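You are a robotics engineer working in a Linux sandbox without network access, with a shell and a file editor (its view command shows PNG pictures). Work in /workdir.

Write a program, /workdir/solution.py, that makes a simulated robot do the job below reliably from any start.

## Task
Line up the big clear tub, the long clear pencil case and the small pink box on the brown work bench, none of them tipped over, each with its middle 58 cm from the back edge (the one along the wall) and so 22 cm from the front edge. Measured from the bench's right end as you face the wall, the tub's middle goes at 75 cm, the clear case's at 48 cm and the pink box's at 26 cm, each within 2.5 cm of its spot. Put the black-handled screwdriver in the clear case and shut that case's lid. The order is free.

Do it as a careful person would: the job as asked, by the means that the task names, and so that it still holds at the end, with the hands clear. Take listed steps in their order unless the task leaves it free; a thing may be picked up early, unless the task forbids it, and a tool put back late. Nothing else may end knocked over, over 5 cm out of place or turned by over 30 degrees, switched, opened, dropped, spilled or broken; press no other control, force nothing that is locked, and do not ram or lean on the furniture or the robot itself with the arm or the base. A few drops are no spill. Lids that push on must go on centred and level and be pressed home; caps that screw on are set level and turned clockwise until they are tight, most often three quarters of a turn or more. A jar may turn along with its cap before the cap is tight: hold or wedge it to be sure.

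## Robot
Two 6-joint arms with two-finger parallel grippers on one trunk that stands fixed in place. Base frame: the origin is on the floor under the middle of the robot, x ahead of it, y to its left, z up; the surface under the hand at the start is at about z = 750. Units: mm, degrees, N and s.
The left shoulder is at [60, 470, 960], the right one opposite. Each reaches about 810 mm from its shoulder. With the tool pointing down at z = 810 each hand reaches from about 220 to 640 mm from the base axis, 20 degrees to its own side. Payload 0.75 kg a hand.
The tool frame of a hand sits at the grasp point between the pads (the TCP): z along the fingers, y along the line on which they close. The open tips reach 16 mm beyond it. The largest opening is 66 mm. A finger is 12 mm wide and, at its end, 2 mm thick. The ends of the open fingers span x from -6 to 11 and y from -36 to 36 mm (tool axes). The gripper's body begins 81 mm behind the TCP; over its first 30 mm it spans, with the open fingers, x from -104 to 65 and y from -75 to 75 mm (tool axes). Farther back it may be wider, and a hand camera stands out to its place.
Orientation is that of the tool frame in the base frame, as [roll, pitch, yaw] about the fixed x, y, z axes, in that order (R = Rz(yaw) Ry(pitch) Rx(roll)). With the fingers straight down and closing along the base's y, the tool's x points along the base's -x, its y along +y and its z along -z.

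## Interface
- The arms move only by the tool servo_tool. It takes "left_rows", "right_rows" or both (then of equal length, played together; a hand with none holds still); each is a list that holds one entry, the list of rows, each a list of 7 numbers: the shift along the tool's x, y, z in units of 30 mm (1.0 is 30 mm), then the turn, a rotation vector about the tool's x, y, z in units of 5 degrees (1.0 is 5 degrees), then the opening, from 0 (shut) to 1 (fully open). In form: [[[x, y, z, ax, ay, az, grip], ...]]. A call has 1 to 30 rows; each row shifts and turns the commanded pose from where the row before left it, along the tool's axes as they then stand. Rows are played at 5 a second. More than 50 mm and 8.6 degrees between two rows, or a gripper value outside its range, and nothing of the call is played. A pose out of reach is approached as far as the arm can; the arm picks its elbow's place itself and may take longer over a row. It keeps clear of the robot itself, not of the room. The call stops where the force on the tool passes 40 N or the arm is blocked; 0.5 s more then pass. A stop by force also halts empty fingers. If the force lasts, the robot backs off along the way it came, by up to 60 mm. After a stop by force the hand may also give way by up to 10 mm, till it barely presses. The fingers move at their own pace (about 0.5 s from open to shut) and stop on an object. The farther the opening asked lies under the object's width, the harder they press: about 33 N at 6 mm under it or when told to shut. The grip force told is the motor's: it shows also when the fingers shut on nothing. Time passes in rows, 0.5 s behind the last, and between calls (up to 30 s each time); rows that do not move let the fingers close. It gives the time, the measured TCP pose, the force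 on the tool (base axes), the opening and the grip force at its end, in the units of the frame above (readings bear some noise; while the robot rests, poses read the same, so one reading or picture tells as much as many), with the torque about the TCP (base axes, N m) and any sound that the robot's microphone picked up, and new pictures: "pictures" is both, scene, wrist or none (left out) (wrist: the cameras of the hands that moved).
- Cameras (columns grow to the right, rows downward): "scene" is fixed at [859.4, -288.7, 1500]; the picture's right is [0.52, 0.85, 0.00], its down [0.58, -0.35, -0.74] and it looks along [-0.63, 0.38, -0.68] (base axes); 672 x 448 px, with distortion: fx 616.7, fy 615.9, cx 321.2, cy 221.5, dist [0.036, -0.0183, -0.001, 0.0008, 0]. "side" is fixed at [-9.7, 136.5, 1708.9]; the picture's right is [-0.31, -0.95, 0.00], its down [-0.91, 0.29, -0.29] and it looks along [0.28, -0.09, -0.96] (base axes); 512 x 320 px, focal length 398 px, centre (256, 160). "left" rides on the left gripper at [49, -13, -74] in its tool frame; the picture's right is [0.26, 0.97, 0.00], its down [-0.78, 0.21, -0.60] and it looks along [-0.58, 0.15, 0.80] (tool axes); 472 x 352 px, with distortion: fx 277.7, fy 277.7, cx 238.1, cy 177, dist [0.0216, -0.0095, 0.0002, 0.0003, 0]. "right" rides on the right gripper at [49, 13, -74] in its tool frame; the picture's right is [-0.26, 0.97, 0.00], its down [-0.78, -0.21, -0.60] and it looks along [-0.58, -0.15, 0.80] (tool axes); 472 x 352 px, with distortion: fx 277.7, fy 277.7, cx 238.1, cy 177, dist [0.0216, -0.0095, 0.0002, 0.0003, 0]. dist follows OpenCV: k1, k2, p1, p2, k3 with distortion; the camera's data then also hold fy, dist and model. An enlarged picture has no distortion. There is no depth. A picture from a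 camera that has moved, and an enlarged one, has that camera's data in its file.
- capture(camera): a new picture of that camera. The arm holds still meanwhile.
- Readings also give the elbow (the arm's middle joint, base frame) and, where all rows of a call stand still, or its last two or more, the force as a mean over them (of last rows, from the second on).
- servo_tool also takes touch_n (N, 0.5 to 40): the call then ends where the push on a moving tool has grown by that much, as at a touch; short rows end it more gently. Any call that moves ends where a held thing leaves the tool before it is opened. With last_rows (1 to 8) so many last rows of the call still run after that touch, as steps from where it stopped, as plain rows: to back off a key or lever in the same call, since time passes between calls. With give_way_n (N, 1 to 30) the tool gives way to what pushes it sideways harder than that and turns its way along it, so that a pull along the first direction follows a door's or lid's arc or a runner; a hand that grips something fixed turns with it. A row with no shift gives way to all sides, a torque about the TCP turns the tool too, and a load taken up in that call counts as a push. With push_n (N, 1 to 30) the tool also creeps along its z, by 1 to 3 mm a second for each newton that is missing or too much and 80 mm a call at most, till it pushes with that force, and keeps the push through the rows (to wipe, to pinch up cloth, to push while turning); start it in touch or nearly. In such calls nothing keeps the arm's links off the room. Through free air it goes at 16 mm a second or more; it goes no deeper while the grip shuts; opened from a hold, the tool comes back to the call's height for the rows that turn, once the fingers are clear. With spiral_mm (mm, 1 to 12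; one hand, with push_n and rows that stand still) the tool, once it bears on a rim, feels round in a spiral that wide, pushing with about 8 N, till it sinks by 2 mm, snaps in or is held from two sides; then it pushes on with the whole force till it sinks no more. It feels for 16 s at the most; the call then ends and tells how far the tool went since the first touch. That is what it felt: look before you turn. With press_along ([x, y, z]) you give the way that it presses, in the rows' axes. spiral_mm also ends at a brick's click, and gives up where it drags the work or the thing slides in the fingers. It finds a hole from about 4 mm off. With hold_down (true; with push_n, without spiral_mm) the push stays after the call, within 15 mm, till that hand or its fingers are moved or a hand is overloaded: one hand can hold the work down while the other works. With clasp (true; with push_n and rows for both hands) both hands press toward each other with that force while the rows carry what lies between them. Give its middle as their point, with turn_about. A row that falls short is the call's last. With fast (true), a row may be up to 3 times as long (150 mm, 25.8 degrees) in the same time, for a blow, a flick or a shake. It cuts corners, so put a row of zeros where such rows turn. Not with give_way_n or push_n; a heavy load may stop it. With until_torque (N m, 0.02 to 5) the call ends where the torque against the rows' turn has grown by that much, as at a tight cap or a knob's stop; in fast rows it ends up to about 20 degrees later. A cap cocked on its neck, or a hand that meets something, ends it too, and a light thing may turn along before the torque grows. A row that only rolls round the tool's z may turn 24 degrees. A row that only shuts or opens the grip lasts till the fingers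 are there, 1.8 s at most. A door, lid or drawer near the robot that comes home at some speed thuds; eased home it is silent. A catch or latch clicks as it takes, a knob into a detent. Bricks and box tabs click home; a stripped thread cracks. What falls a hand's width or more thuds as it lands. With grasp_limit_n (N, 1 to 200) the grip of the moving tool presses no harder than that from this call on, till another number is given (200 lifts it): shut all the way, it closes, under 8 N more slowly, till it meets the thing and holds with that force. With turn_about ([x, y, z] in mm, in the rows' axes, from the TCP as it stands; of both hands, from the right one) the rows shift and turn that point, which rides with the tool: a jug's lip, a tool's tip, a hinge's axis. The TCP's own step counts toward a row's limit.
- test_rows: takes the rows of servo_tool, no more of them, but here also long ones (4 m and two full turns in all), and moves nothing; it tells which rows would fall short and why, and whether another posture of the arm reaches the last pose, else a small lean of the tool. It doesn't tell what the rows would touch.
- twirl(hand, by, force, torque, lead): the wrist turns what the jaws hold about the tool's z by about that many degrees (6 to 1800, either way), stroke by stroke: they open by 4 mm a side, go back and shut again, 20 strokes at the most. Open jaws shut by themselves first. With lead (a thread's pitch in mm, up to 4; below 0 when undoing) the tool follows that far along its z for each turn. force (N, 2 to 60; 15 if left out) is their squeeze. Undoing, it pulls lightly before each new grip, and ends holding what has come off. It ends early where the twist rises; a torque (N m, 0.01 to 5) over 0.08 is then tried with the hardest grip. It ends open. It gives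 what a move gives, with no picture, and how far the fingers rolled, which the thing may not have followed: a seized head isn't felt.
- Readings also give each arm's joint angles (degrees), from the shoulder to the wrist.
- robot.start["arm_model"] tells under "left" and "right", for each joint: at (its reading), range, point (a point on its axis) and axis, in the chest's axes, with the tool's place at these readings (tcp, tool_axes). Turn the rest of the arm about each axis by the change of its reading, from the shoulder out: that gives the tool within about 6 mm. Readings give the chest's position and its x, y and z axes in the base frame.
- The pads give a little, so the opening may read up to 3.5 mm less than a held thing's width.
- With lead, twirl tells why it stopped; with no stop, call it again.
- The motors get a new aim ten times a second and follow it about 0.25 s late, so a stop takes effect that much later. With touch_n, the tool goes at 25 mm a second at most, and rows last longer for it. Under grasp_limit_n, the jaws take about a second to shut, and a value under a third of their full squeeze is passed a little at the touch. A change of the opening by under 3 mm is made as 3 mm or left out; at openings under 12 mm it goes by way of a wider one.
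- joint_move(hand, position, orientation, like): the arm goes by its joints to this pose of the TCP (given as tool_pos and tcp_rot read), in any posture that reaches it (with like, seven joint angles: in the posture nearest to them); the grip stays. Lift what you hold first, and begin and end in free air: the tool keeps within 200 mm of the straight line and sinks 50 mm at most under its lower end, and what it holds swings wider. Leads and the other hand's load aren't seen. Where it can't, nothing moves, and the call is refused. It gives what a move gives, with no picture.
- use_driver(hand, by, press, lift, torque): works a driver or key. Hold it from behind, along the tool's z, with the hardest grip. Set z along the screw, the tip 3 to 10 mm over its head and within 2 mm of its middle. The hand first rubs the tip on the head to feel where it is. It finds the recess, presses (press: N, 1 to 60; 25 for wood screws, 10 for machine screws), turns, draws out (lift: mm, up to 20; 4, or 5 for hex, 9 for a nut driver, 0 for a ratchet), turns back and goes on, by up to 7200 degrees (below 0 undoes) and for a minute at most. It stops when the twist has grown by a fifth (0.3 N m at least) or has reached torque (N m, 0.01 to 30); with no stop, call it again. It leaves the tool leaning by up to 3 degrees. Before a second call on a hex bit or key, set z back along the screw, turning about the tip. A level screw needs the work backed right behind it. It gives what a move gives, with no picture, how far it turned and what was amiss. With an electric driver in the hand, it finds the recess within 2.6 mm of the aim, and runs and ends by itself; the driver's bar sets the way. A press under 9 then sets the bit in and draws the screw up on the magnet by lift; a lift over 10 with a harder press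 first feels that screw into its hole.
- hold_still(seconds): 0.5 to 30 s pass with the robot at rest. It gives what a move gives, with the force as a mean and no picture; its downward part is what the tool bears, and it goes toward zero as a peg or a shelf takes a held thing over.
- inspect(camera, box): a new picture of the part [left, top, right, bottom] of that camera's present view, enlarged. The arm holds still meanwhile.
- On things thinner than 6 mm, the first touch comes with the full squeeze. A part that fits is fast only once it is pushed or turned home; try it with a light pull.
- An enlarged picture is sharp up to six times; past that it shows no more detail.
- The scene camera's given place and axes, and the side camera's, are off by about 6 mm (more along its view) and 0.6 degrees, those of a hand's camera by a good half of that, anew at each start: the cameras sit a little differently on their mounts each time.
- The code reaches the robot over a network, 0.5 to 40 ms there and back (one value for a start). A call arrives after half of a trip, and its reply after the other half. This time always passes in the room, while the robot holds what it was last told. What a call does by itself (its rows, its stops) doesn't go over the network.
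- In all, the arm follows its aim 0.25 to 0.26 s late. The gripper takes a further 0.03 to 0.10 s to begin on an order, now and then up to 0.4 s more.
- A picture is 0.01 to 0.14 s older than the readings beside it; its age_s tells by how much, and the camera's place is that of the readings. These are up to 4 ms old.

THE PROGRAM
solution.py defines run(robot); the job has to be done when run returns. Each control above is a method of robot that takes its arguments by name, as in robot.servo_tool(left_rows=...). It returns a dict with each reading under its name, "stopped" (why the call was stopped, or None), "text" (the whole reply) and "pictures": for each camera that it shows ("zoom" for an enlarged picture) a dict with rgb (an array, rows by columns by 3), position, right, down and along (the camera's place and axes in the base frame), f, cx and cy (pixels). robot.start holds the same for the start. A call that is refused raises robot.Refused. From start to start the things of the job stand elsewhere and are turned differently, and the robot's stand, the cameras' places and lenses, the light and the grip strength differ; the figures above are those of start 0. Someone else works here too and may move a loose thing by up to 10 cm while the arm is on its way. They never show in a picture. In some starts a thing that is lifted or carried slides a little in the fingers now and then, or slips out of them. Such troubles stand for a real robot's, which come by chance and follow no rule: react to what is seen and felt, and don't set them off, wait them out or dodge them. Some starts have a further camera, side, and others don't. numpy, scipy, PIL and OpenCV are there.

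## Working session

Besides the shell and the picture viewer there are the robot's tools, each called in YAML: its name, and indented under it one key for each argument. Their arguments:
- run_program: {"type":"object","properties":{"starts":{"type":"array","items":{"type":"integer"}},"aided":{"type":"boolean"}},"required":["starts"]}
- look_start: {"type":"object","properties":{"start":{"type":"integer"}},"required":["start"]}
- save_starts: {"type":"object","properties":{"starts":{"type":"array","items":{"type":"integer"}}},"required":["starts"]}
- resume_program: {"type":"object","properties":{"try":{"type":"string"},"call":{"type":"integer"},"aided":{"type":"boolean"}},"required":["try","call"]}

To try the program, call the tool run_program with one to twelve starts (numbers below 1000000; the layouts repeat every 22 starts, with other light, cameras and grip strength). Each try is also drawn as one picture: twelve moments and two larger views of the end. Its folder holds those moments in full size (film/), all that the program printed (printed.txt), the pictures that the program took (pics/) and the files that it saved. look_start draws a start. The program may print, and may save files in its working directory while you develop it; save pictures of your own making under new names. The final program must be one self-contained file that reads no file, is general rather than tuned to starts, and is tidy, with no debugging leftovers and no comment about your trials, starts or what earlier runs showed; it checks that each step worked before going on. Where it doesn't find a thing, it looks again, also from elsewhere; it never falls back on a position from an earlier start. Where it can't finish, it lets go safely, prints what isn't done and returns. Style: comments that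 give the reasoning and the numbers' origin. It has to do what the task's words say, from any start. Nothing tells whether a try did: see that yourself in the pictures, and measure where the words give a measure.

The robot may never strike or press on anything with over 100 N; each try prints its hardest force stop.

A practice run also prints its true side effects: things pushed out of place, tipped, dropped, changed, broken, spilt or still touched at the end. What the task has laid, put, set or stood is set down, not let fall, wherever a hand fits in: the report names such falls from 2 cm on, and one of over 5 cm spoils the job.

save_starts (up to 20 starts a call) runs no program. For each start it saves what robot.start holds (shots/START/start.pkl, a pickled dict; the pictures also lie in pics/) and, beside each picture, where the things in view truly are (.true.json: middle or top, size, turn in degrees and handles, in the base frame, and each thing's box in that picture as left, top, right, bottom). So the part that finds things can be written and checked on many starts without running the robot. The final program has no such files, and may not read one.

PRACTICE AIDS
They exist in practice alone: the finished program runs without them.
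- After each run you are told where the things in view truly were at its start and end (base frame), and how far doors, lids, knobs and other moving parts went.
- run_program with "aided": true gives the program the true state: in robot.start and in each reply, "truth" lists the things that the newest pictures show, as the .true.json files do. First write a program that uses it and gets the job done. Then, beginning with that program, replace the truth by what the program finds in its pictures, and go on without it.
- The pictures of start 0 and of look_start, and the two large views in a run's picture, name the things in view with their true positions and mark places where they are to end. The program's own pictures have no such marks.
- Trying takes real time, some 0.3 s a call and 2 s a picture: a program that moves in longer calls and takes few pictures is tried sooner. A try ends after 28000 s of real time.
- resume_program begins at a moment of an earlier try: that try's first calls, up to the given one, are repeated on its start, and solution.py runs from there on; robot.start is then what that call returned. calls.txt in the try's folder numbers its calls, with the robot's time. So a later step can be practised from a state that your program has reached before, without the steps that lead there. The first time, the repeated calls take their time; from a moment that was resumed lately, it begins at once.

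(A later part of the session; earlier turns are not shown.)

```bash
cd /workdir; cat dev/p4_job.py
```

```text
# ---------------------------------------------------------------- grips and their planning

@dataclass
class Grip:
    arm: Arm
    tips: np.ndarray   # where the fingertips go, in the thing's frame
    heading: float     # in the thing's frame
    tilt: float
    lean: float
    opening: float
    cost: float = 0

    def stance(self, pose, lean=0):
        return Stance.of_tips(place(self.tips, pose), pose[2] + self.heading, self.tilt, self.lean + lean)


@dataclass
class Target:
    frame: str         # "bench" or "case": the target follows what is learnt about that thing
    offset: tuple
    cost: float = 0


def tip_height(clearance, tilt):
    """A tilted fingertip, 12 mm wide, dips one corner."""
    return clearance + 6 * np.sin(np.radians(tilt))


def end_wall_grips(arm, box, tilts):
    """The 66 mm opening cannot span a box, so the fingers pinch a wall, 4 mm over its 2 mm floor. The
    narrow opening is for a neighbour that stands close."""
    for end, tilt, (opening, cost) in product((1, -1), tilts, ((36, 0), (24, 0.6))):
        tips = np.array([-tilt / 6, end * (box.half_y - 1), tip_height(6, tilt)])
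        yield Grip(arm, tips, 0, tilt, 0, opening, cost + tilt / 100)


def grips_for(name, arm):
    if name in BOXES:
        box = BOXES[name]
        yield from end_wall_grips(arm, box, (0, 12, 24))
        for tilt in (0, 12, 24):   # the front wall, beside the catch in its middle
            tips = np.array([1 - box.half_x, 30 * arm.side, tip_height(6, tilt)])
            yield Grip(arm, tips, -90 * arm.side, tilt, 0, 32, 0.5 + tilt / 100)
    elif name == "tub":            # 27 mm down a wall, leaning with its slant of 11 degrees
        for wall, way, tilt in product(range(0, 360, 90), (1, -1), (0, 12, 24)):
            yield Grip(arm, turn([0, 0, wall]) @ [105.5, 0, 76], wall + 90 * way, tilt, 11 * way, 44, tilt / 100)
    else:                          # the handle, near the centre of mass and with the tips below its axis
        for heading, tilt, (opening, cost) in product((0, 180), (0, 10, 20, 27), ((44, 0), (32, 0.6))):
            yield Grip(arm, np.array([-20, 0, tip_height(0, tilt)]), heading, tilt, 0, opening, cost + tilt / 100)


def clearance(points, obstacles):
    return min(40, obstacles.query(points, distance_upper_bound=40)[0].min())


def burden(arm, stance, hand, obstacles):
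    """The cost of a stance; infinite if it is out of reach or if the hand would touch something."""
    strain = arm.strain(stance)
    room = clearance(stance.carry(hand), obstacles) if strain < 1 else 0
    return 2 * strain ** 2 + 2 * (max(0, 20 - room) / 16) ** 2 if room > 4 else np.inf


# ---------------------------------------------------------------- the job

GOOD_ENOUGH = 10   # of the task's 25 mm; the rest is for the error of the measurement
MOST_STEPS, MOST_TROUBLES = 35, 14
OPENINGS = (24, 32, 36, 44)
HANDS = {opening: hand_cloud(opening) for opening in (0, *OPENINGS)}


class Job:
    def __init__(self, robot):
        self.robot, self.world = robot, World()
        self.left, self.right = self.arms = [Arm(robot, self.world, name) for name in ("left", "right")]
        self.lid = LID_OPEN
        self.packed = False     # the screwdriver was seen in the case when the lid was pushed
        self.surveyed = False

    # -- looking

    def alone(self, arm):
        for other in self.arms:
            if other is not arm:
                other.rest()

    def glance(self, names):
        """The fixed cameras. They may be hidden by an arm or dazzled, so what they miss goes to a hand."""
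        missed = set(names)
        for camera in ("scene", "side"):
            if camera in self.robot.start["pictures"]:
                view = View(camera, self.robot.capture(camera=camera)["pictures"][camera])
                self.world.sight_bench(view)
                missed -= {name for name in names if self.world.sight(view, name)}
        self.world.doubtful |= missed

    def survey(self):
        """Calibrate the hands' cameras, measure the bench and find the things."""
        world, tipped_back = self.world, attitude(0, -25)   # the cameras look 35 degrees ahead of the fingers
        self.left.rest()
        pictures = {arm.name: [self.robot.start["pictures"][arm.name]] for arm in self.arms}
        for arm, y in ((self.left, 200), (self.right, -300)):
            for x in (380, 440):
                arm.travel(Stance(np.array([x, y, 1000.0]), attitude(0)))
                pictures[arm.name].append(arm.capture())
            arm.calibrate(pictures[arm.name])
            arm.rest()
        for x, y in ((320, -390), (320, -270), (400, -470), (250, -560)):
            self.right.travel(Stance(np.array([x, y, 1060.0]), tipped_back))
            if world.sight_bench(self.right.view()):
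                break
        else:
            raise StepFailed("the bench's front right corner was not found")
        # A second look from lower down shows how much of the first was the hand's tilt.
        self.right.travel(Stance(place([60, 40, 150], world["bench"]), tipped_back))
        world.sight_bench(self.right.view())
        self.right.rest()
        self.glance(world.shapes)
        for height in (270, 150):
            self.left.travel(self.left.within_reach(Stance(place([70, 700, height], world["bench"]), attitude(0, -18))))
            world.sight_bench(self.left.view())
        self.surveyed = True

    def vantages(self, name):
        """Stances to look for a thing from: over its last place from several sides, then all over the bench."""
        world = self.world

        def over(point, distance, headings):
            choices = [(arm, arm.watching(point, attitude(heading * arm.side, tilt), distance), tilt)
                       for arm, heading, tilt in product(self.arms, headings, (-10, 0, 10, 20))]
            # Judged by how far reach has drawn the hand off its aim, and by the posture.
            return min(choices, key=lambda c: c[0].strain(c[1]) + abs(c[2]) / 100
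                       + np.linalg.norm(np.cross(point - c[1].position, c[1].axes[:, 2])) / 60)[:2]

        if name in world.found:
            middle = place([0, 0, 70 if name == "tub" else 15], world[name])
            for distance, headings in ((210 if name == "tub" else 170, (0, -25)), (260, (-50,)), (230, (20,))):
                yield over(middle, distance, headings)
            world.found.discard(name)
        for x, y in product((130, 330), (250, 500, 750, 950, 50)):
            yield over(place([x, y, 0], world["bench"]), 290, (0, -25))

    def find(self, name):
        for arm, stance in self.vantages(name):
            self.alone(arm)
            arm.travel(stance)
            if self.see(arm, name):
                return
        raise StepFailed(f"the {name} was not found")

    def see(self, arm, name):
        view = arm.view()
        if name == "case" and self.lid != LID_OPEN:
            self.read_lid(view)
        return self.world.sight(view, name)

    def set_lid(self, angle):
        self.lid, self.world.shapes["case"] = angle, BOXES["case"].shape(angle)

    def read_lid(self, view):
        """Once the lid has been pushed, its angle is the one whose model fits best."""
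        scores = {}
        for angle in (0, 20, 40, 60, 80, 100, LID_OPEN):
            shape = BOXES["case"].shape(angle)
            fits = self.world.fits(view, "case", shape, self.world.starts_near(view, "case", shape))
            scores[angle] = max((fit.evidence for fit in fits), default=0)
        if max(scores.values()) > SURE:
            self.set_lid(max(scores, key=scores.get))

    def stowed(self):
        """Whether both ends of the screwdriver lie inside the case's walls."""
        ends = [relative(beside(self.world["screwdriver"], x, 0), self.world["case"])[:2] for x in (-67, 67)]
        return bool(np.all(np.abs(ends) < [BOXES["case"].half_x, BOXES["case"].half_y]))

    # -- planning

    def obstacles(self, *ignored):
        return cKDTree(np.vstack([self.world.cloud(name) for name in self.world.shapes if name not in ignored]))

    def pose_of(self, target):
        return beside(self.world[target.frame], *target.offset)

    def release_stance(self, grip, target):
        """Into the case the hand leans 8 degrees away from the lid."""
        if target.frame == "bench":
            return grip.stance(self.pose_of(target))
        lean = -8 * np.sin(np.radians(target.offset[2] + grip.heading))
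        return grip.stance(self.pose_of(target), lean)

    def free_places(self, name, x, y, yaws):
        """Targets on the bench, nearest to (x, y) first, that are clear of the other things and their spots."""
        world = self.world
        inside = ["screwdriver"] * (name == "case" and self.stowed())
        others = self.obstacles(name, *inside)
        spots = cKDTree(np.vstack([world.cloud(n, world.spot(n)) for n in SPOTS if n != name]))
        shifts = sorted(product(np.arange(-120, 21, 20), np.arange(-120, 121, 20)), key=lambda s: np.hypot(*s))
        targets = []
        for (dx, dy), yaw in product(shifts, yaws):
            target = Target("bench", (x + dx, y + dy, yaw), 3 * bool(dx or dy) + np.hypot(dx, dy) / 40)
            cloud = world.cloud(name, self.pose_of(target))[::3]
            if x + dx > 70 and clearance(cloud, others) > 8 and (target.cost == 0 or clearance(cloud, spots) > 12):
                targets.append(target)
            if len(targets) == 6:
                break
        return targets

    def plan(self, name, targets):
        """The cheapest grip and target that the arm can do and that have a clear way between them."""
        pose, obstacles, options = self.world[name], self.obstacles(name), []
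        for grip in (grip for arm in self.arms for grip in grips_for(name, arm)):
            pick = grip.cost + burden(grip.arm, grip.stance(pose), HANDS[grip.opening], obstacles)
            for target in targets if pick < np.inf else []:
                cost = pick + target.cost + burden(grip.arm, self.release_stance(grip, target), HANDS[24], obstacles)
                cost += abs(self.swing(grip, target, pose)) / 150
                if name == "tub":   # pulled by its leading wall, it does not swing round in the fingers
                    wall, way = grip.stance(pose).position[:2] - pose[:2], self.pose_of(target)[:2] - pose[:2]
                    cost -= 0.7 * wall @ way / (np.linalg.norm(wall) * np.linalg.norm(way) + 1)
                options.append((cost, grip, target))
        for cost, grip, target in sorted(options, key=lambda option: option[0])[:20]:
            if cost == np.inf:
                break
            self.alone(grip.arm)
            pick, release = grip.stance(pose), self.release_stance(grip, target)
            if grip.arm.can_follow([pick.shifted(z=110), pick, release]) and self.route(name, grip, target):
                return grip, target
        return None

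    def swing(self, grip, target, pose):
        """The turn from `pose` to the target, the way round that the wrist allows."""
        return grip.arm.angles(self.release_stance(grip, target))[0] - grip.arm.angles(grip.stance(pose))[0]

    def route(self, name, grip, target):
        """A low way to the target, direct or by one waypoint, as (lift, poses). Low, because what slips
        from the fingers then has nowhere to fall: just off the bench, or just over a 20 mm wall."""
        world, arm, start = self.world, grip.arm, self.world[name]
        end = np.r_[self.pose_of(target)[:2], start[2] + self.swing(grip, target, start)]
        obstacles = self.obstacles(name, *["screwdriver"] * (name == "case" and self.stowed()))
        hand = grip.stance(np.zeros(3)).carry(HANDS[0][::5]) - [0, 0, BENCH_Z]
        load = np.vstack([world.shapes[name].cloud[::3], hand])
        middle = (start + end) / 2
        detours = [np.r_[middle[:2] + shift, yaw] for shift in product(range(-120, 121, 30), repeat=2)
                   for yaw in (start[2], middle[2], end[2])]
        detours = [via for via in detours if relative(via, world["bench"])[0] > 70 and arm.strain(grip.stance(via)) < 1]
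        detours.sort(key=lambda via: np.linalg.norm(via - start) + np.linalg.norm(via - end))

        def room(pose, lift):
            return clearance(place(load + [0, 0, lift], pose), obstacles)

        for lift, margin in ((34, 12), (34, 7)) if name == "screwdriver" else ((10, 12), (10, 7), (28, 7)):
            needed = min(margin, room(start, lift) - 2, room(end, lift) - 2)   # its ends may be tighter
            for poses in [[start, end]] + [[start, via, end] for via in detours]:
                if all(room(pose, lift) > needed for a, b in zip(poses, poses[1:])
                       for pose in np.linspace(b, a, int(np.abs(b - a).max() / 8) + 2)):
                    return lift, poses[1:]
        return None

    # -- handling

    def approach(self, name, grip):
        """Come down to a thing in three looks. The closer the look, the less the hand's error matters;
        and if the thing is no longer where the grip was planned for, the plan is void."""
        world, arm, planned = self.world, grip.arm, self.world[name]
        middle = place([0, 0, grip.tips[2]], planned)
        stance = grip.stance(planned)
        arm.travel(arm.watching((middle + stance.position) / 2, stance.axes, 190 if name == "tub" else 150))
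        seen = self.see(arm, name)
        for height in (75, 45):
            change = relative(world[name], planned)
            if not seen or np.linalg.norm(change[:2]) > 25 or abs(change[2]) > 12:
                self.world.doubtful.add(name)
                raise StepFailed(f"the {name} is not where it was")
            arm.move(grip.stance(world[name]).shifted(z=height), step=25, tries=2)
            before = world[name]
            seen = self.see(arm, name) and np.linalg.norm((world[name] - before)[:2]) < 15
        if not seen:
            self.world.doubtful.add(name)
            raise StepFailed(f"the {name} is not where it was")

    def take(self, name, grip):
        arm = grip.arm
        self.approach(name, grip)
        stance = grip.stance(self.world[name])
        self.world.doubtful.add(name)
        arm.opening = grip.opening
        arm.move(stance.shifted(z=32), step=15, tries=3)
        arm.skim(stance) if name == "screwdriver" else arm.glide(stance)
        short = arm.here().position[2] - stance.position[2]
        if short > 11:
            raise StepFailed(f"the fingers came down on something at the {name}")
        grip.tips = grip.tips + [0, 0, short]
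        arm.grip(0)
        self.check_hold(name, arm)

    def check_hold(self, name, arm):
        """Empty fingers read 0; a wall is 2 mm thick (7 at the tub's rim) and the handle 17."""
        low, high = (10, 23) if name == "screwdriver" else (0.8, 12)
        if not low < arm.reading("finger_gap") < high:
            raise StepFailed(f"the {name} is not in the fingers")

    def bring(self, name, grip, target):
        """With the thing in the fingers: off the bench, over to the target and down."""
        world, arm = self.world, grip.arm
        route = self.route(name, grip, target)
        if route is None:
            raise StepFailed(f"the way for the {name} is blocked")
        lift, poses = route
        arm.glide(grip.stance(world[name]).shifted(z=lift), step=10)
        for pose in poses[:-1]:
            self.check_hold(name, arm)
            arm.sweep(grip.stance(pose).shifted(z=lift))
        self.check_hold(name, arm)
        arm.sweep(self.release_stance(grip, target).shifted(z=lift))
        if target.frame == "case":   # it may have been moved meanwhile, and the hand's error has changed
            before = self.pose_of(target)
            if not self.see(arm, "case") or np.abs(self.pose_of(target) - before).max() > 20:
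                world.doubtful.add("case")
                for pose in [*poses[-2::-1], world[name]]:
                    arm.sweep(grip.stance(pose).shifted(z=lift))
                raise StepFailed("the case is not where it was")
            arm.move(self.release_stance(grip, target).shifted(z=lift - 8), step=12, tries=2)
        self.check_hold(name, arm)
        arm.glide(self.release_stance(grip, target).shifted(z=3 if target.frame == "case" else -1), step=10)

    def carry(self, name, targets):
        """Take a thing to the best of the targets. False, with nothing touched, if there is no way."""
        plan = self.plan(name, targets)
        if plan is None:
            return False
        (grip, target), world = plan, self.world
        arm = grip.arm
        cargo = relative(world["screwdriver"], world["case"]) if name == "case" and self.stowed() else None
        self.take(name, grip)
        arm.pick_height = arm.here().position[2]
        try:
            self.bring(name, grip, target)
        finally:
            # Wherever the hand has got to is the best place to look for the thing.
            here = arm.here()
            yaw = arm.angles(here)[0] - grip.heading
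            world.moved_to(name, beside(np.r_[here.carry(TIP)[:2], yaw], *-grip.tips[:2]))
            if cargo is not None:
                world.moved_to("screwdriver", beside(world["case"], *cargo))
        arm.release()
        arm.rise()
        if target.frame == "case":
            world.doubtful.add("case")
        return True

    def to_spot(self, name):
        if name == "case" and self.lid < 60:
            return self.drag_case()
        yaw = self.world[name][2] - self.world["bench"][2]
        return self.carry(name, self.free_places(name, *SPOTS[name], [yaw - wrap(yaw, self.world.shapes[name].period)]))

    def stow_screwdriver(self):
        """Along the middle of the case. If no hand can do that from where the screwdriver lies, it is first
        laid down square in front of the robot, where both can."""
        if self.lid < 100:
            return False
        inside = [Target("case", (1, y, yaw), abs(y) / 30) for y in (0, -10, 10) for yaw in (90, -90)]
        between_arms = relative(np.array([300.0, 60, 0]), self.world["bench"])
        return (self.carry("screwdriver", inside)
                or self.carry("screwdriver", self.free_places("screwdriver", max(between_arms[0], 90), between_arms[1], (90, -90))))

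    # -- the lid

    def lid_stance(self, arm, tilt, x, z):
        """The shut fingertips at (x, z) from the hinge, near the arm's own end of the case."""
        box, pose = BOXES["case"], self.world["case"]
        tips = place([box.half_x + x, 70 * arm.side, box.height + z], pose)
        return Stance.of_tips(tips, pose[2] - 15 * arm.side, tilt)

    def at_lid_edge(self, arm, tilt, angle, overlap, standoff=0):
        """The shut fingers against the free edge of the lid at that angle, their tips `overlap` below it.
        The wedge's face overhangs by the tilt and 12 degrees of its own."""
        x, _, z = turn([0, angle, 0]) @ [-2 * BOXES["case"].half_x, 0, 7]
        return self.lid_stance(arm, tilt, x + 5 + overlap * np.tan(np.radians(tilt + 12)) + standoff, z - overlap)

    def plan_lid(self):
        """The holder is tilted toward the robot, so that the lid can come well over before it meets its fingers."""
        box, obstacles, options = BOXES["case"], self.obstacles("case"), []
        for (holder, pusher), tilt, opening in product((self.arms, self.arms[::-1]), (18, 26), (36, 24)):
            grip = Grip(holder, np.array([-11, holder.side * (box.half_y - 1), tip_height(6, 24)]), 0, 24, 0, opening)
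            cost = burden(holder, grip.stance(self.world["case"]), HANDS[opening], obstacles)
            cost += burden(pusher, self.at_lid_edge(pusher, tilt, LID_OPEN, 17, 10), HANDS[0], obstacles)
            options.append((cost + tilt / 100 + 0.5 * (pusher is self.left) + 0.6 * (opening < 36), grip, pusher, tilt))
        return min(options, key=lambda option: option[0])

    def shut_lid(self):
        cost, grip, pusher, tilt = self.plan_lid()
        if cost == np.inf:
            return False
        world, holder, upright = self.world, grip.arm, self.lid > 60
        self.packed = True
        self.alone(holder if upright else pusher)
        if upright:
            self.take("case", grip)
        pusher.travel(pusher.watching(place([0, 50 * pusher.side, 15], world["case"]),
                                      self.lid_stance(pusher, tilt, 0, 0).axes, 140))
        seen = self.see(pusher, "case")
        world.doubtful.add("case")
        if not seen:
            raise StepFailed("the case is not where it was")
        pusher.opening = 0
        if upright:
            # The fingers follow the edge's arc: pushed level, the rising edge would jam under their overhang.
            behind = self.at_lid_edge(pusher, tilt, LID_OPEN, 17, 10)
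            pusher.move(behind.shifted(z=55), tries=2)
            pusher.glide(behind, step=20)
            self.set_lid(60)
            for angle, overlap in ((100, 14), (85, 13), (70, 13), (55, 13)):
                pusher.glide(self.at_lid_edge(pusher, tilt, angle, overlap), step=14)
            holder.release()
            holder.glide(holder.here().shifted(*turn([0, 0, world["case"][2]]) @ [-2, 0, 26]), step=10)
            holder.glide(holder.here().shifted(*turn([0, 0, world["case"][2]]) @ [-15, 30 * holder.side, 20]), step=20)
            holder.rest()
        else:
            pusher.move(self.lid_stance(pusher, tilt, -20, 90), tries=2)
        # From here on the push is mostly downward, which also holds the case on the bench.
        pusher.glide(self.lid_stance(pusher, tilt, -30, 28), step=9)
        pusher.glide(self.lid_stance(pusher, tilt, -37, 3), step=9, press=10)
        self.set_lid(0)
        pusher.lift_off()
        return True

    def drag_case(self):
        """A shut case has no wall to pinch; it is drawn along under the fingertips, which grip its lid
        better than it grips the bench."""
        world, obstacles = self.world, self.obstacles("case", "screwdriver")
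        ends = world["case"], np.r_[world.spot("case")[:2], world["case"][2]]
        grips = [Grip(arm, np.array([-2, 0, 20.0]), -25 * arm.side, tilt, 0, 0)
                 for arm, tilt in product(self.arms, (10, 20, 30))]
        costs = [grip.tilt / 100 + sum(burden(grip.arm, grip.stance(end), HANDS[0], obstacles) for end in ends)
                 for grip in grips]
        if min(costs) == np.inf:
            return False
        grip = grips[np.argmin(costs)]
        arm = grip.arm
        self.alone(arm)
        self.approach("case", grip)
        world.doubtful.add("case")
        arm.grip(0)
        arm.glide(grip.stance(world["case"]), step=9, press=10)
        goal = arm.here().position[:2] + (world.spot("case") - world["case"])[:2]
        for _ in range(14):   # level steps only: a step down would add to the pressure each time
            rest = goal - arm.here().position[:2]
            if np.linalg.norm(rest) < 3:
                break
            arm.move(arm.here().shifted(*rest * min(1, 15 / np.linalg.norm(rest))), step=8)
        world.moved_to("case", ends[1])
        arm.lift_off()
        return True

    # -- the whole

    def missing(self):
        """The steps still to do, in the order that suits best: the case is moved while it is open, and
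        its ends are held for the lid before its neighbours close in."""
        world, steps = self.world, []
        off = {name: world.miss(name) > GOOD_ENOUGH for name in SPOTS}
        if off["case"]:
            steps.append(("the case is not on its spot", lambda: self.to_spot("case")))
        if not (self.stowed() or self.packed and self.lid <= 60):
            steps.append(("the screwdriver is not in the case", self.stow_screwdriver))
        elif self.lid > 0 and not (off["case"] and self.lid > 60):
            steps.append(("the case is not shut", self.shut_lid))
        for name in ("pink box", "tub"):
            if off[name]:
                steps.append((f"the {name} is not on its spot", lambda name=name: self.to_spot(name)))
        return steps

    def let_go(self, and_rest=False):
        """Set down whatever is still held, and leave upward."""
        for arm in self.arms:
            try:
                if arm.opening == 0 and arm.reading("finger_gap") > 0.8:
                    if arm.pick_height:
                        arm.glide(arm.here().shifted(z=arm.pick_height - arm.here().position[2]), step=10)
                    arm.release()
                arm.rest() if and_rest else arm.rise()
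            except (StepFailed, self.robot.Refused) as trouble:
                print("Trouble:", trouble)

    def next_step(self):
        """Look at what is in doubt, then do the first missing step that can be done. False at the end."""
        if not self.surveyed:
            self.survey()
        for name in self.unseen():
            self.find(name)
        if not self.missing():
            for arm in self.arms:
                arm.rest()
            self.glance(SPOTS)
            for name in self.unseen():
                self.find(name)
        return any(step() for _, step in self.missing())

    def unseen(self):
        hidden = ["screwdriver"] * (self.packed and self.lid <= 60)
        return [name for name in self.world.shapes if name in self.world.doubtful and name not in hidden]


def run(robot):
    job = Job(robot)
    troubles = 0
    for _ in range(MOST_STEPS):
        try:
            if not job.next_step():
                break
        except (StepFailed, robot.Refused) as trouble:
            print("Trouble:", trouble)
            job.let_go()
            troubles += 1
            if troubles == MOST_TROUBLES:
                break
    job.let_go(and_rest=True)
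    if job.unseen():
        print("Not done, or not known to be; not found:", ", ".join(job.unseen()))
    else:
        print("Not done: " + "; ".join(what for what, _ in job.missing()) if job.missing() else "Done.")
```

```bash
cd /workdir; cat dev/p3_arm.py
```

```text
# ---------------------------------------------------------------- the arms

TRAVEL_Z = 915   # TCP height for crossing: the tub's rim (854), the tips (16), the arm's lag and a margin
WIDE = 66


def attitude(heading, tilt=0, lean=0):
    """The tool's axes. With all zero the fingers point down and close along y. `tilt` swings the tips
    toward the heading; `lean` rolls the hand about the heading."""
    return Rotation.from_euler("ZXY", [heading, lean, -tilt], degrees=True).as_matrix() @ np.diag([-1.0, 1, -1])


@dataclass
class Stance:
    """A pose of the tool."""
    position: np.ndarray
    axes: np.ndarray

    @classmethod
    def of_tips(cls, tips, *angles):
        return cls(tips - attitude(*angles) @ TIP, attitude(*angles))

    def shifted(self, x=0, y=0, z=0):
        return Stance(self.position + [x, y, z], self.axes)

    def backed(self, distance):
        return Stance(self.position - distance * self.axes[:, 2], self.axes)

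    def carry(self, points):
        return points @ self.axes.T + self.position


class Arm:
    def __init__(self, robot, world, name):
        self.robot, self.world, self.name = robot, world, name
        self.side = 1 if name == "left" else -1
        self.shoulder = np.array([60.0, 470 * self.side, 960])
        self.reply, self.opening = robot.start, WIDE
        self.pick_height = None   # of the TCP when it took what it carries
        self.last_look = self.here()
        # The camera in the tool frame, as described; calibrate() finds how it truly sits.
        self.mount = Stance(np.array([49.0, -13 * self.side, -74]), picture_axes(dict(
            right=[0.256 * self.side, 0.967, 0], down=[-0.775, 0.205 * self.side, -0.597],
            along=[-0.578, 0.153 * self.side, 0.802])))
        self.mount_error = NO_ERROR

    def reading(self, key):
        return np.array(self.reply[f"{self.name}_{key}"], float)

    def here(self):
        """The tool's true pose: the reading, corrected by the hand's error."""
        error = self.world[self.name]
        axes = Rotation.from_euler("xyz", self.reading("tcp_rot"), degrees=True).as_matrix()
        return Stance(self.reading("tool_pos") + error[3:], turn(error[:3]) @ axes)

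    # -- reach (lengths from the arm's model: upper arm 305, forearm 297, wrist to TCP 200)

    def to_wrist(self, stance):
        return stance.backed(200).position - self.shoulder

    def strain(self, stance):
        """0 for an easy posture, 1 or more near a stretched elbow, a joint limit or a straight wrist."""
        wrist = self.to_wrist(stance)
        span = np.linalg.norm(wrist)
        slope = np.arcsin(wrist[2] / span) - np.arccos(np.clip((span ** 2 + 297 ** 2 - 305 ** 2) / (594 * span), -1, 1))
        forearm = Rotation.from_euler("ZY", [np.arctan2(wrist[1], wrist[0]), np.pi / 2 - slope]).as_matrix()
        local = forearm.T @ stance.axes
        pitch = np.degrees(np.arccos(np.clip(local[2, 2], -1, 1)))
        swivel, roll = np.degrees([np.arctan2(local[1, 2], local[0, 2]), np.arctan2(local[2, 1], -local[2, 0])])
        return max(0, (span - 555) / 40, (35 - pitch) / 20, (pitch - 108) / 15, (abs(roll) - 140) / 22,
                   (abs(swivel) - 50) / 25)

    def within_reach(self, stance, span=580):
        """The stance, drawn toward the shoulder as far as is needed to keep the elbow bent."""
        wrist = self.to_wrist(stance)
        room = np.sqrt(span ** 2 - wrist[2] ** 2) / np.linalg.norm(wrist[:2])
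        return stance.shifted(*(wrist[:2] * min(0, room - 1)))

    # -- moving

    def angles(self, stance):
        """Heading, lean and tilt. The heading is taken round the arm's own direction, so that turning
        from one heading to another never runs the wrist's roll into its stop."""
        angles = Rotation.from_matrix(stance.axes @ np.diag([-1.0, 1, -1])).as_euler("ZXY", degrees=True)
        wrist = self.to_wrist(stance)
        outward = np.degrees(np.arctan2(wrist[1], wrist[0]))
        return np.r_[outward + wrap(angles[0] - outward), angles[1:]]

    def rows(self, start, end, step, turn_step):
        first, last = self.angles(start), self.angles(end)
        shift = end.position - start.position
        count = int(max(np.linalg.norm(shift) / step, np.abs(last - first).sum() / turn_step)) + 1
        frames = Rotation.from_euler("ZXY", np.linspace(first, last, count + 1), degrees=True).as_matrix()
        frames = frames @ np.diag([-1.0, 1, -1])
        return [[*(a.T @ shift / count / 30).tolist(),
                 *(Rotation.from_matrix(a.T @ b).as_rotvec(degrees=True) / 5).tolist(), self.opening / WIDE]
                for a, b in zip(frames, frames[1:])]

    def can_follow(self, stances):
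        """The robot's own verdict; it also knows its plate and the other arm."""
        rows = [row for a, b in zip([self.here(), *stances], stances) for row in self.rows(a, b, 400, 60)]
        try:
            return "fall short" not in self.robot.test_rows(**{f"{self.name}_rows": [rows[:30]]})["text"]
        except self.robot.Refused:
            return False

    def play(self, rows):
        for i in range(0, len(rows), 30):
            self.reply = self.robot.servo_tool(**{f"{self.name}_rows": [rows[i:i + 30]]})
            if self.reply["stopped"]:
                raise StepFailed(f"the {self.name} arm was stopped: {self.reply['stopped']}")

    def move(self, stance, step=40, tries=1):
        """Rows add to the commanded pose, so sending what is missing again takes up the joints' friction."""
        for _ in range(tries):
            self.play(self.rows(self.here(), stance, step, 7))
            if np.linalg.norm(self.here().position - stance.position) < 3:
                break

    def glide(self, stance, step=12, press=14):
        """Follow a straight line in short calls, each aimed from where the hand has truly got to: after a
        reversal the soft joints lag by up to 25 mm, which would bend one long move. It ends short where
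        something bears the hand with `press` N."""
        start = self.here().position
        length = np.linalg.norm(stance.position - start)
        way = (stance.position - start) / max(length, 1e-6)
        for _ in range(int((length + 40) / step) + 2):
            done = (self.here().position - start) @ way
            if done > length - 2:
                break
            self.move(Stance(start + way * np.clip(done + step, 0, length), stance.axes), step=8)
            stuck = (self.here().position - start) @ way < done + min(step, length - done) / 3
            if stuck and way[2] < -0.5 and self.reading("contact_force")[2] > press:
                break

    def skim(self, stance):
        """Feel for the surface at the stance and stop about a millimetre over it. Vision gives the height
        only to 3 mm, and fingertips that rest on something stick to it when they shut."""
        self.glide(stance.shifted(z=9))
        stalls = 0
        for _ in range(10):
            height = self.here().position[2]
            if stalls == 2 or self.reading("contact_force")[2] > 12 or height < stance.position[2] - 7:
                break
            self.move(stance.shifted(z=height - stance.position[2] - 3))
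            stalls = stalls + 1 if self.here().position[2] > height - 1.2 else 0
        touch = self.here().position[2]
        for _ in range(16):   # the first steps up only unload the joints
            if self.here().position[2] > touch + 0.7:
                break
            self.move(self.here().shifted(z=2.5))

    def sweep(self, stance):
        """A level move with something in the fingers, in legs short enough to keep its height."""
        start = self.here()
        first, last = self.angles(start), self.angles(stance)
        legs = int(max(np.linalg.norm(stance.position - start.position) / 35, abs(last[0] - first[0]) / 20)) + 1
        for k in np.linspace(0, 1, legs + 1)[1:]:
            heading, lean, back = first + k * (last - first)
            position = start.position + k * (stance.position - start.position)
            self.move(Stance(np.r_[position[:2], stance.position[2]], attitude(heading, -back, lean)), step=12)
        self.move(stance, step=12)

    def rise(self):
        """Straight up, out of whatever the fingers stand in, and on to the height for crossing."""
        height = self.here().position[2]
        if height < BENCH_Z + 50:
            self.glide(self.here().shifted(z=BENCH_Z + 55 - height))
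        for _ in range(3):
            height = self.here().position[2]
            if height < TRAVEL_Z - 15:
                self.move(self.within_reach(self.here().shifted(z=TRAVEL_Z - height), 592))

    def lift_off(self):
        """Leave what the fingertips press on in one go; corrections on the way would drag it about."""
        self.move(self.here().shifted(z=60), step=30)
        self.rise()

    def travel(self, stance):
        self.rise()
        self.opening = WIDE
        if stance.position[2] < TRAVEL_Z:
            self.move(self.within_reach(stance.shifted(z=TRAVEL_Z - stance.position[2])), step=45)
        self.move(stance, step=45)

    def rest(self):
        """Beside the work, clear of the other arm."""
        stance = Stance(np.array([300.0, 470 * self.side, 1020]), attitude(0))
        if np.linalg.norm(self.here().position - stance.position) > 40:
            self.travel(stance)

    def grip(self, opening):
        self.opening = opening
        self.play([[0, 0, 0, 0, 0, 0, opening / WIDE]])

    def release(self):
        """Open only a little, so that a finger inside a box pushes nothing."""
        self.pick_height = None
        self.grip(max(22, self.reading("finger_gap") + 11))

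    # -- the hand's camera

    def capture(self):
        return self.robot.capture(camera=self.name)["pictures"][self.name]

    def finger_view(self, picture):
        """The picture in the tool frame (raised to the bench's height, where models stand)."""
        return View(self.name, picture, self.mount.position + [0, 0, BENCH_Z], self.mount.axes)

    def calibrate(self, pictures):
        """The camera sits some mm off on its mount; the outline of the open fingers tells by how much. In
        the brightest of several pictures only the fingers stay dark, and a floor hides their inner edges."""
        brightest = np.max([picture["rgb"].max(2, keepdims=True) for picture in pictures], 0)
        view = self.finger_view(dict(pictures[0], rgb=np.maximum(brightest, 65).repeat(3, 2)))
        view.usable[290:] = False   # further back the fingers are no plain wedges
        shape = fingers_shape(WIDE - 1.5, 70)   # blur widens what is dark
        prior = np.diag(np.repeat([0.001, 0.25, 3], 3) ** 2)
        fits = [align(view, shape, np.r_[np.zeros(6), shift @ self.mount.axes], np.zeros(9), prior, (14, 9, 6, 4, 3, 3))
                for shift in np.array(list(product((-4, 0, 4), (-4, 0, 4), (-7, 0, 7))))]
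        best = max(filter(None, fits), key=lambda fit: fit.score, default=None)
        if best and best.score > SEEN:
            self.mount_error = best.state[3:]

    def view(self, picture=None):
        picture = picture or self.capture()
        axes = picture_axes(picture).T @ self.mount.axes
        tool = Stance(picture["position"] - axes @ self.mount.position, axes)
        angle = np.degrees(Rotation.from_matrix(self.last_look.axes.T @ axes).magnitude())
        self.world.hand_moved(self.name, np.linalg.norm(tool.position - self.last_look.position), angle)
        self.last_look = tool
        view = View(self.name, picture, tool.carry(self.mount.position + self.mount_error[3:]),
                    self.mount.axes @ turn(self.mount_error[:3]).T @ axes.T, tool.position)
        own, mask = self.finger_view(picture), np.zeros(view.usable.shape, np.uint8)
        for hull in fingers_shape(self.reading("finger_gap"), 80).hulls:
            corners = own.pixels(hull + [0, 0, BENCH_Z], self.mount_error)
            cv2.fillConvexPoly(mask, cv2.convexHull(np.int32(corners)), 1)
        view.hide(mask, 6)
        return view

    def watching(self, point, axes, distance):
        """The stance that has `point` in the free upper part of the picture, `distance` past the TCP."""
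        offset = np.array([49 - 0.36 * (distance + 74), 0, distance])
        return self.within_reach(Stance(point - axes @ offset, axes))
```

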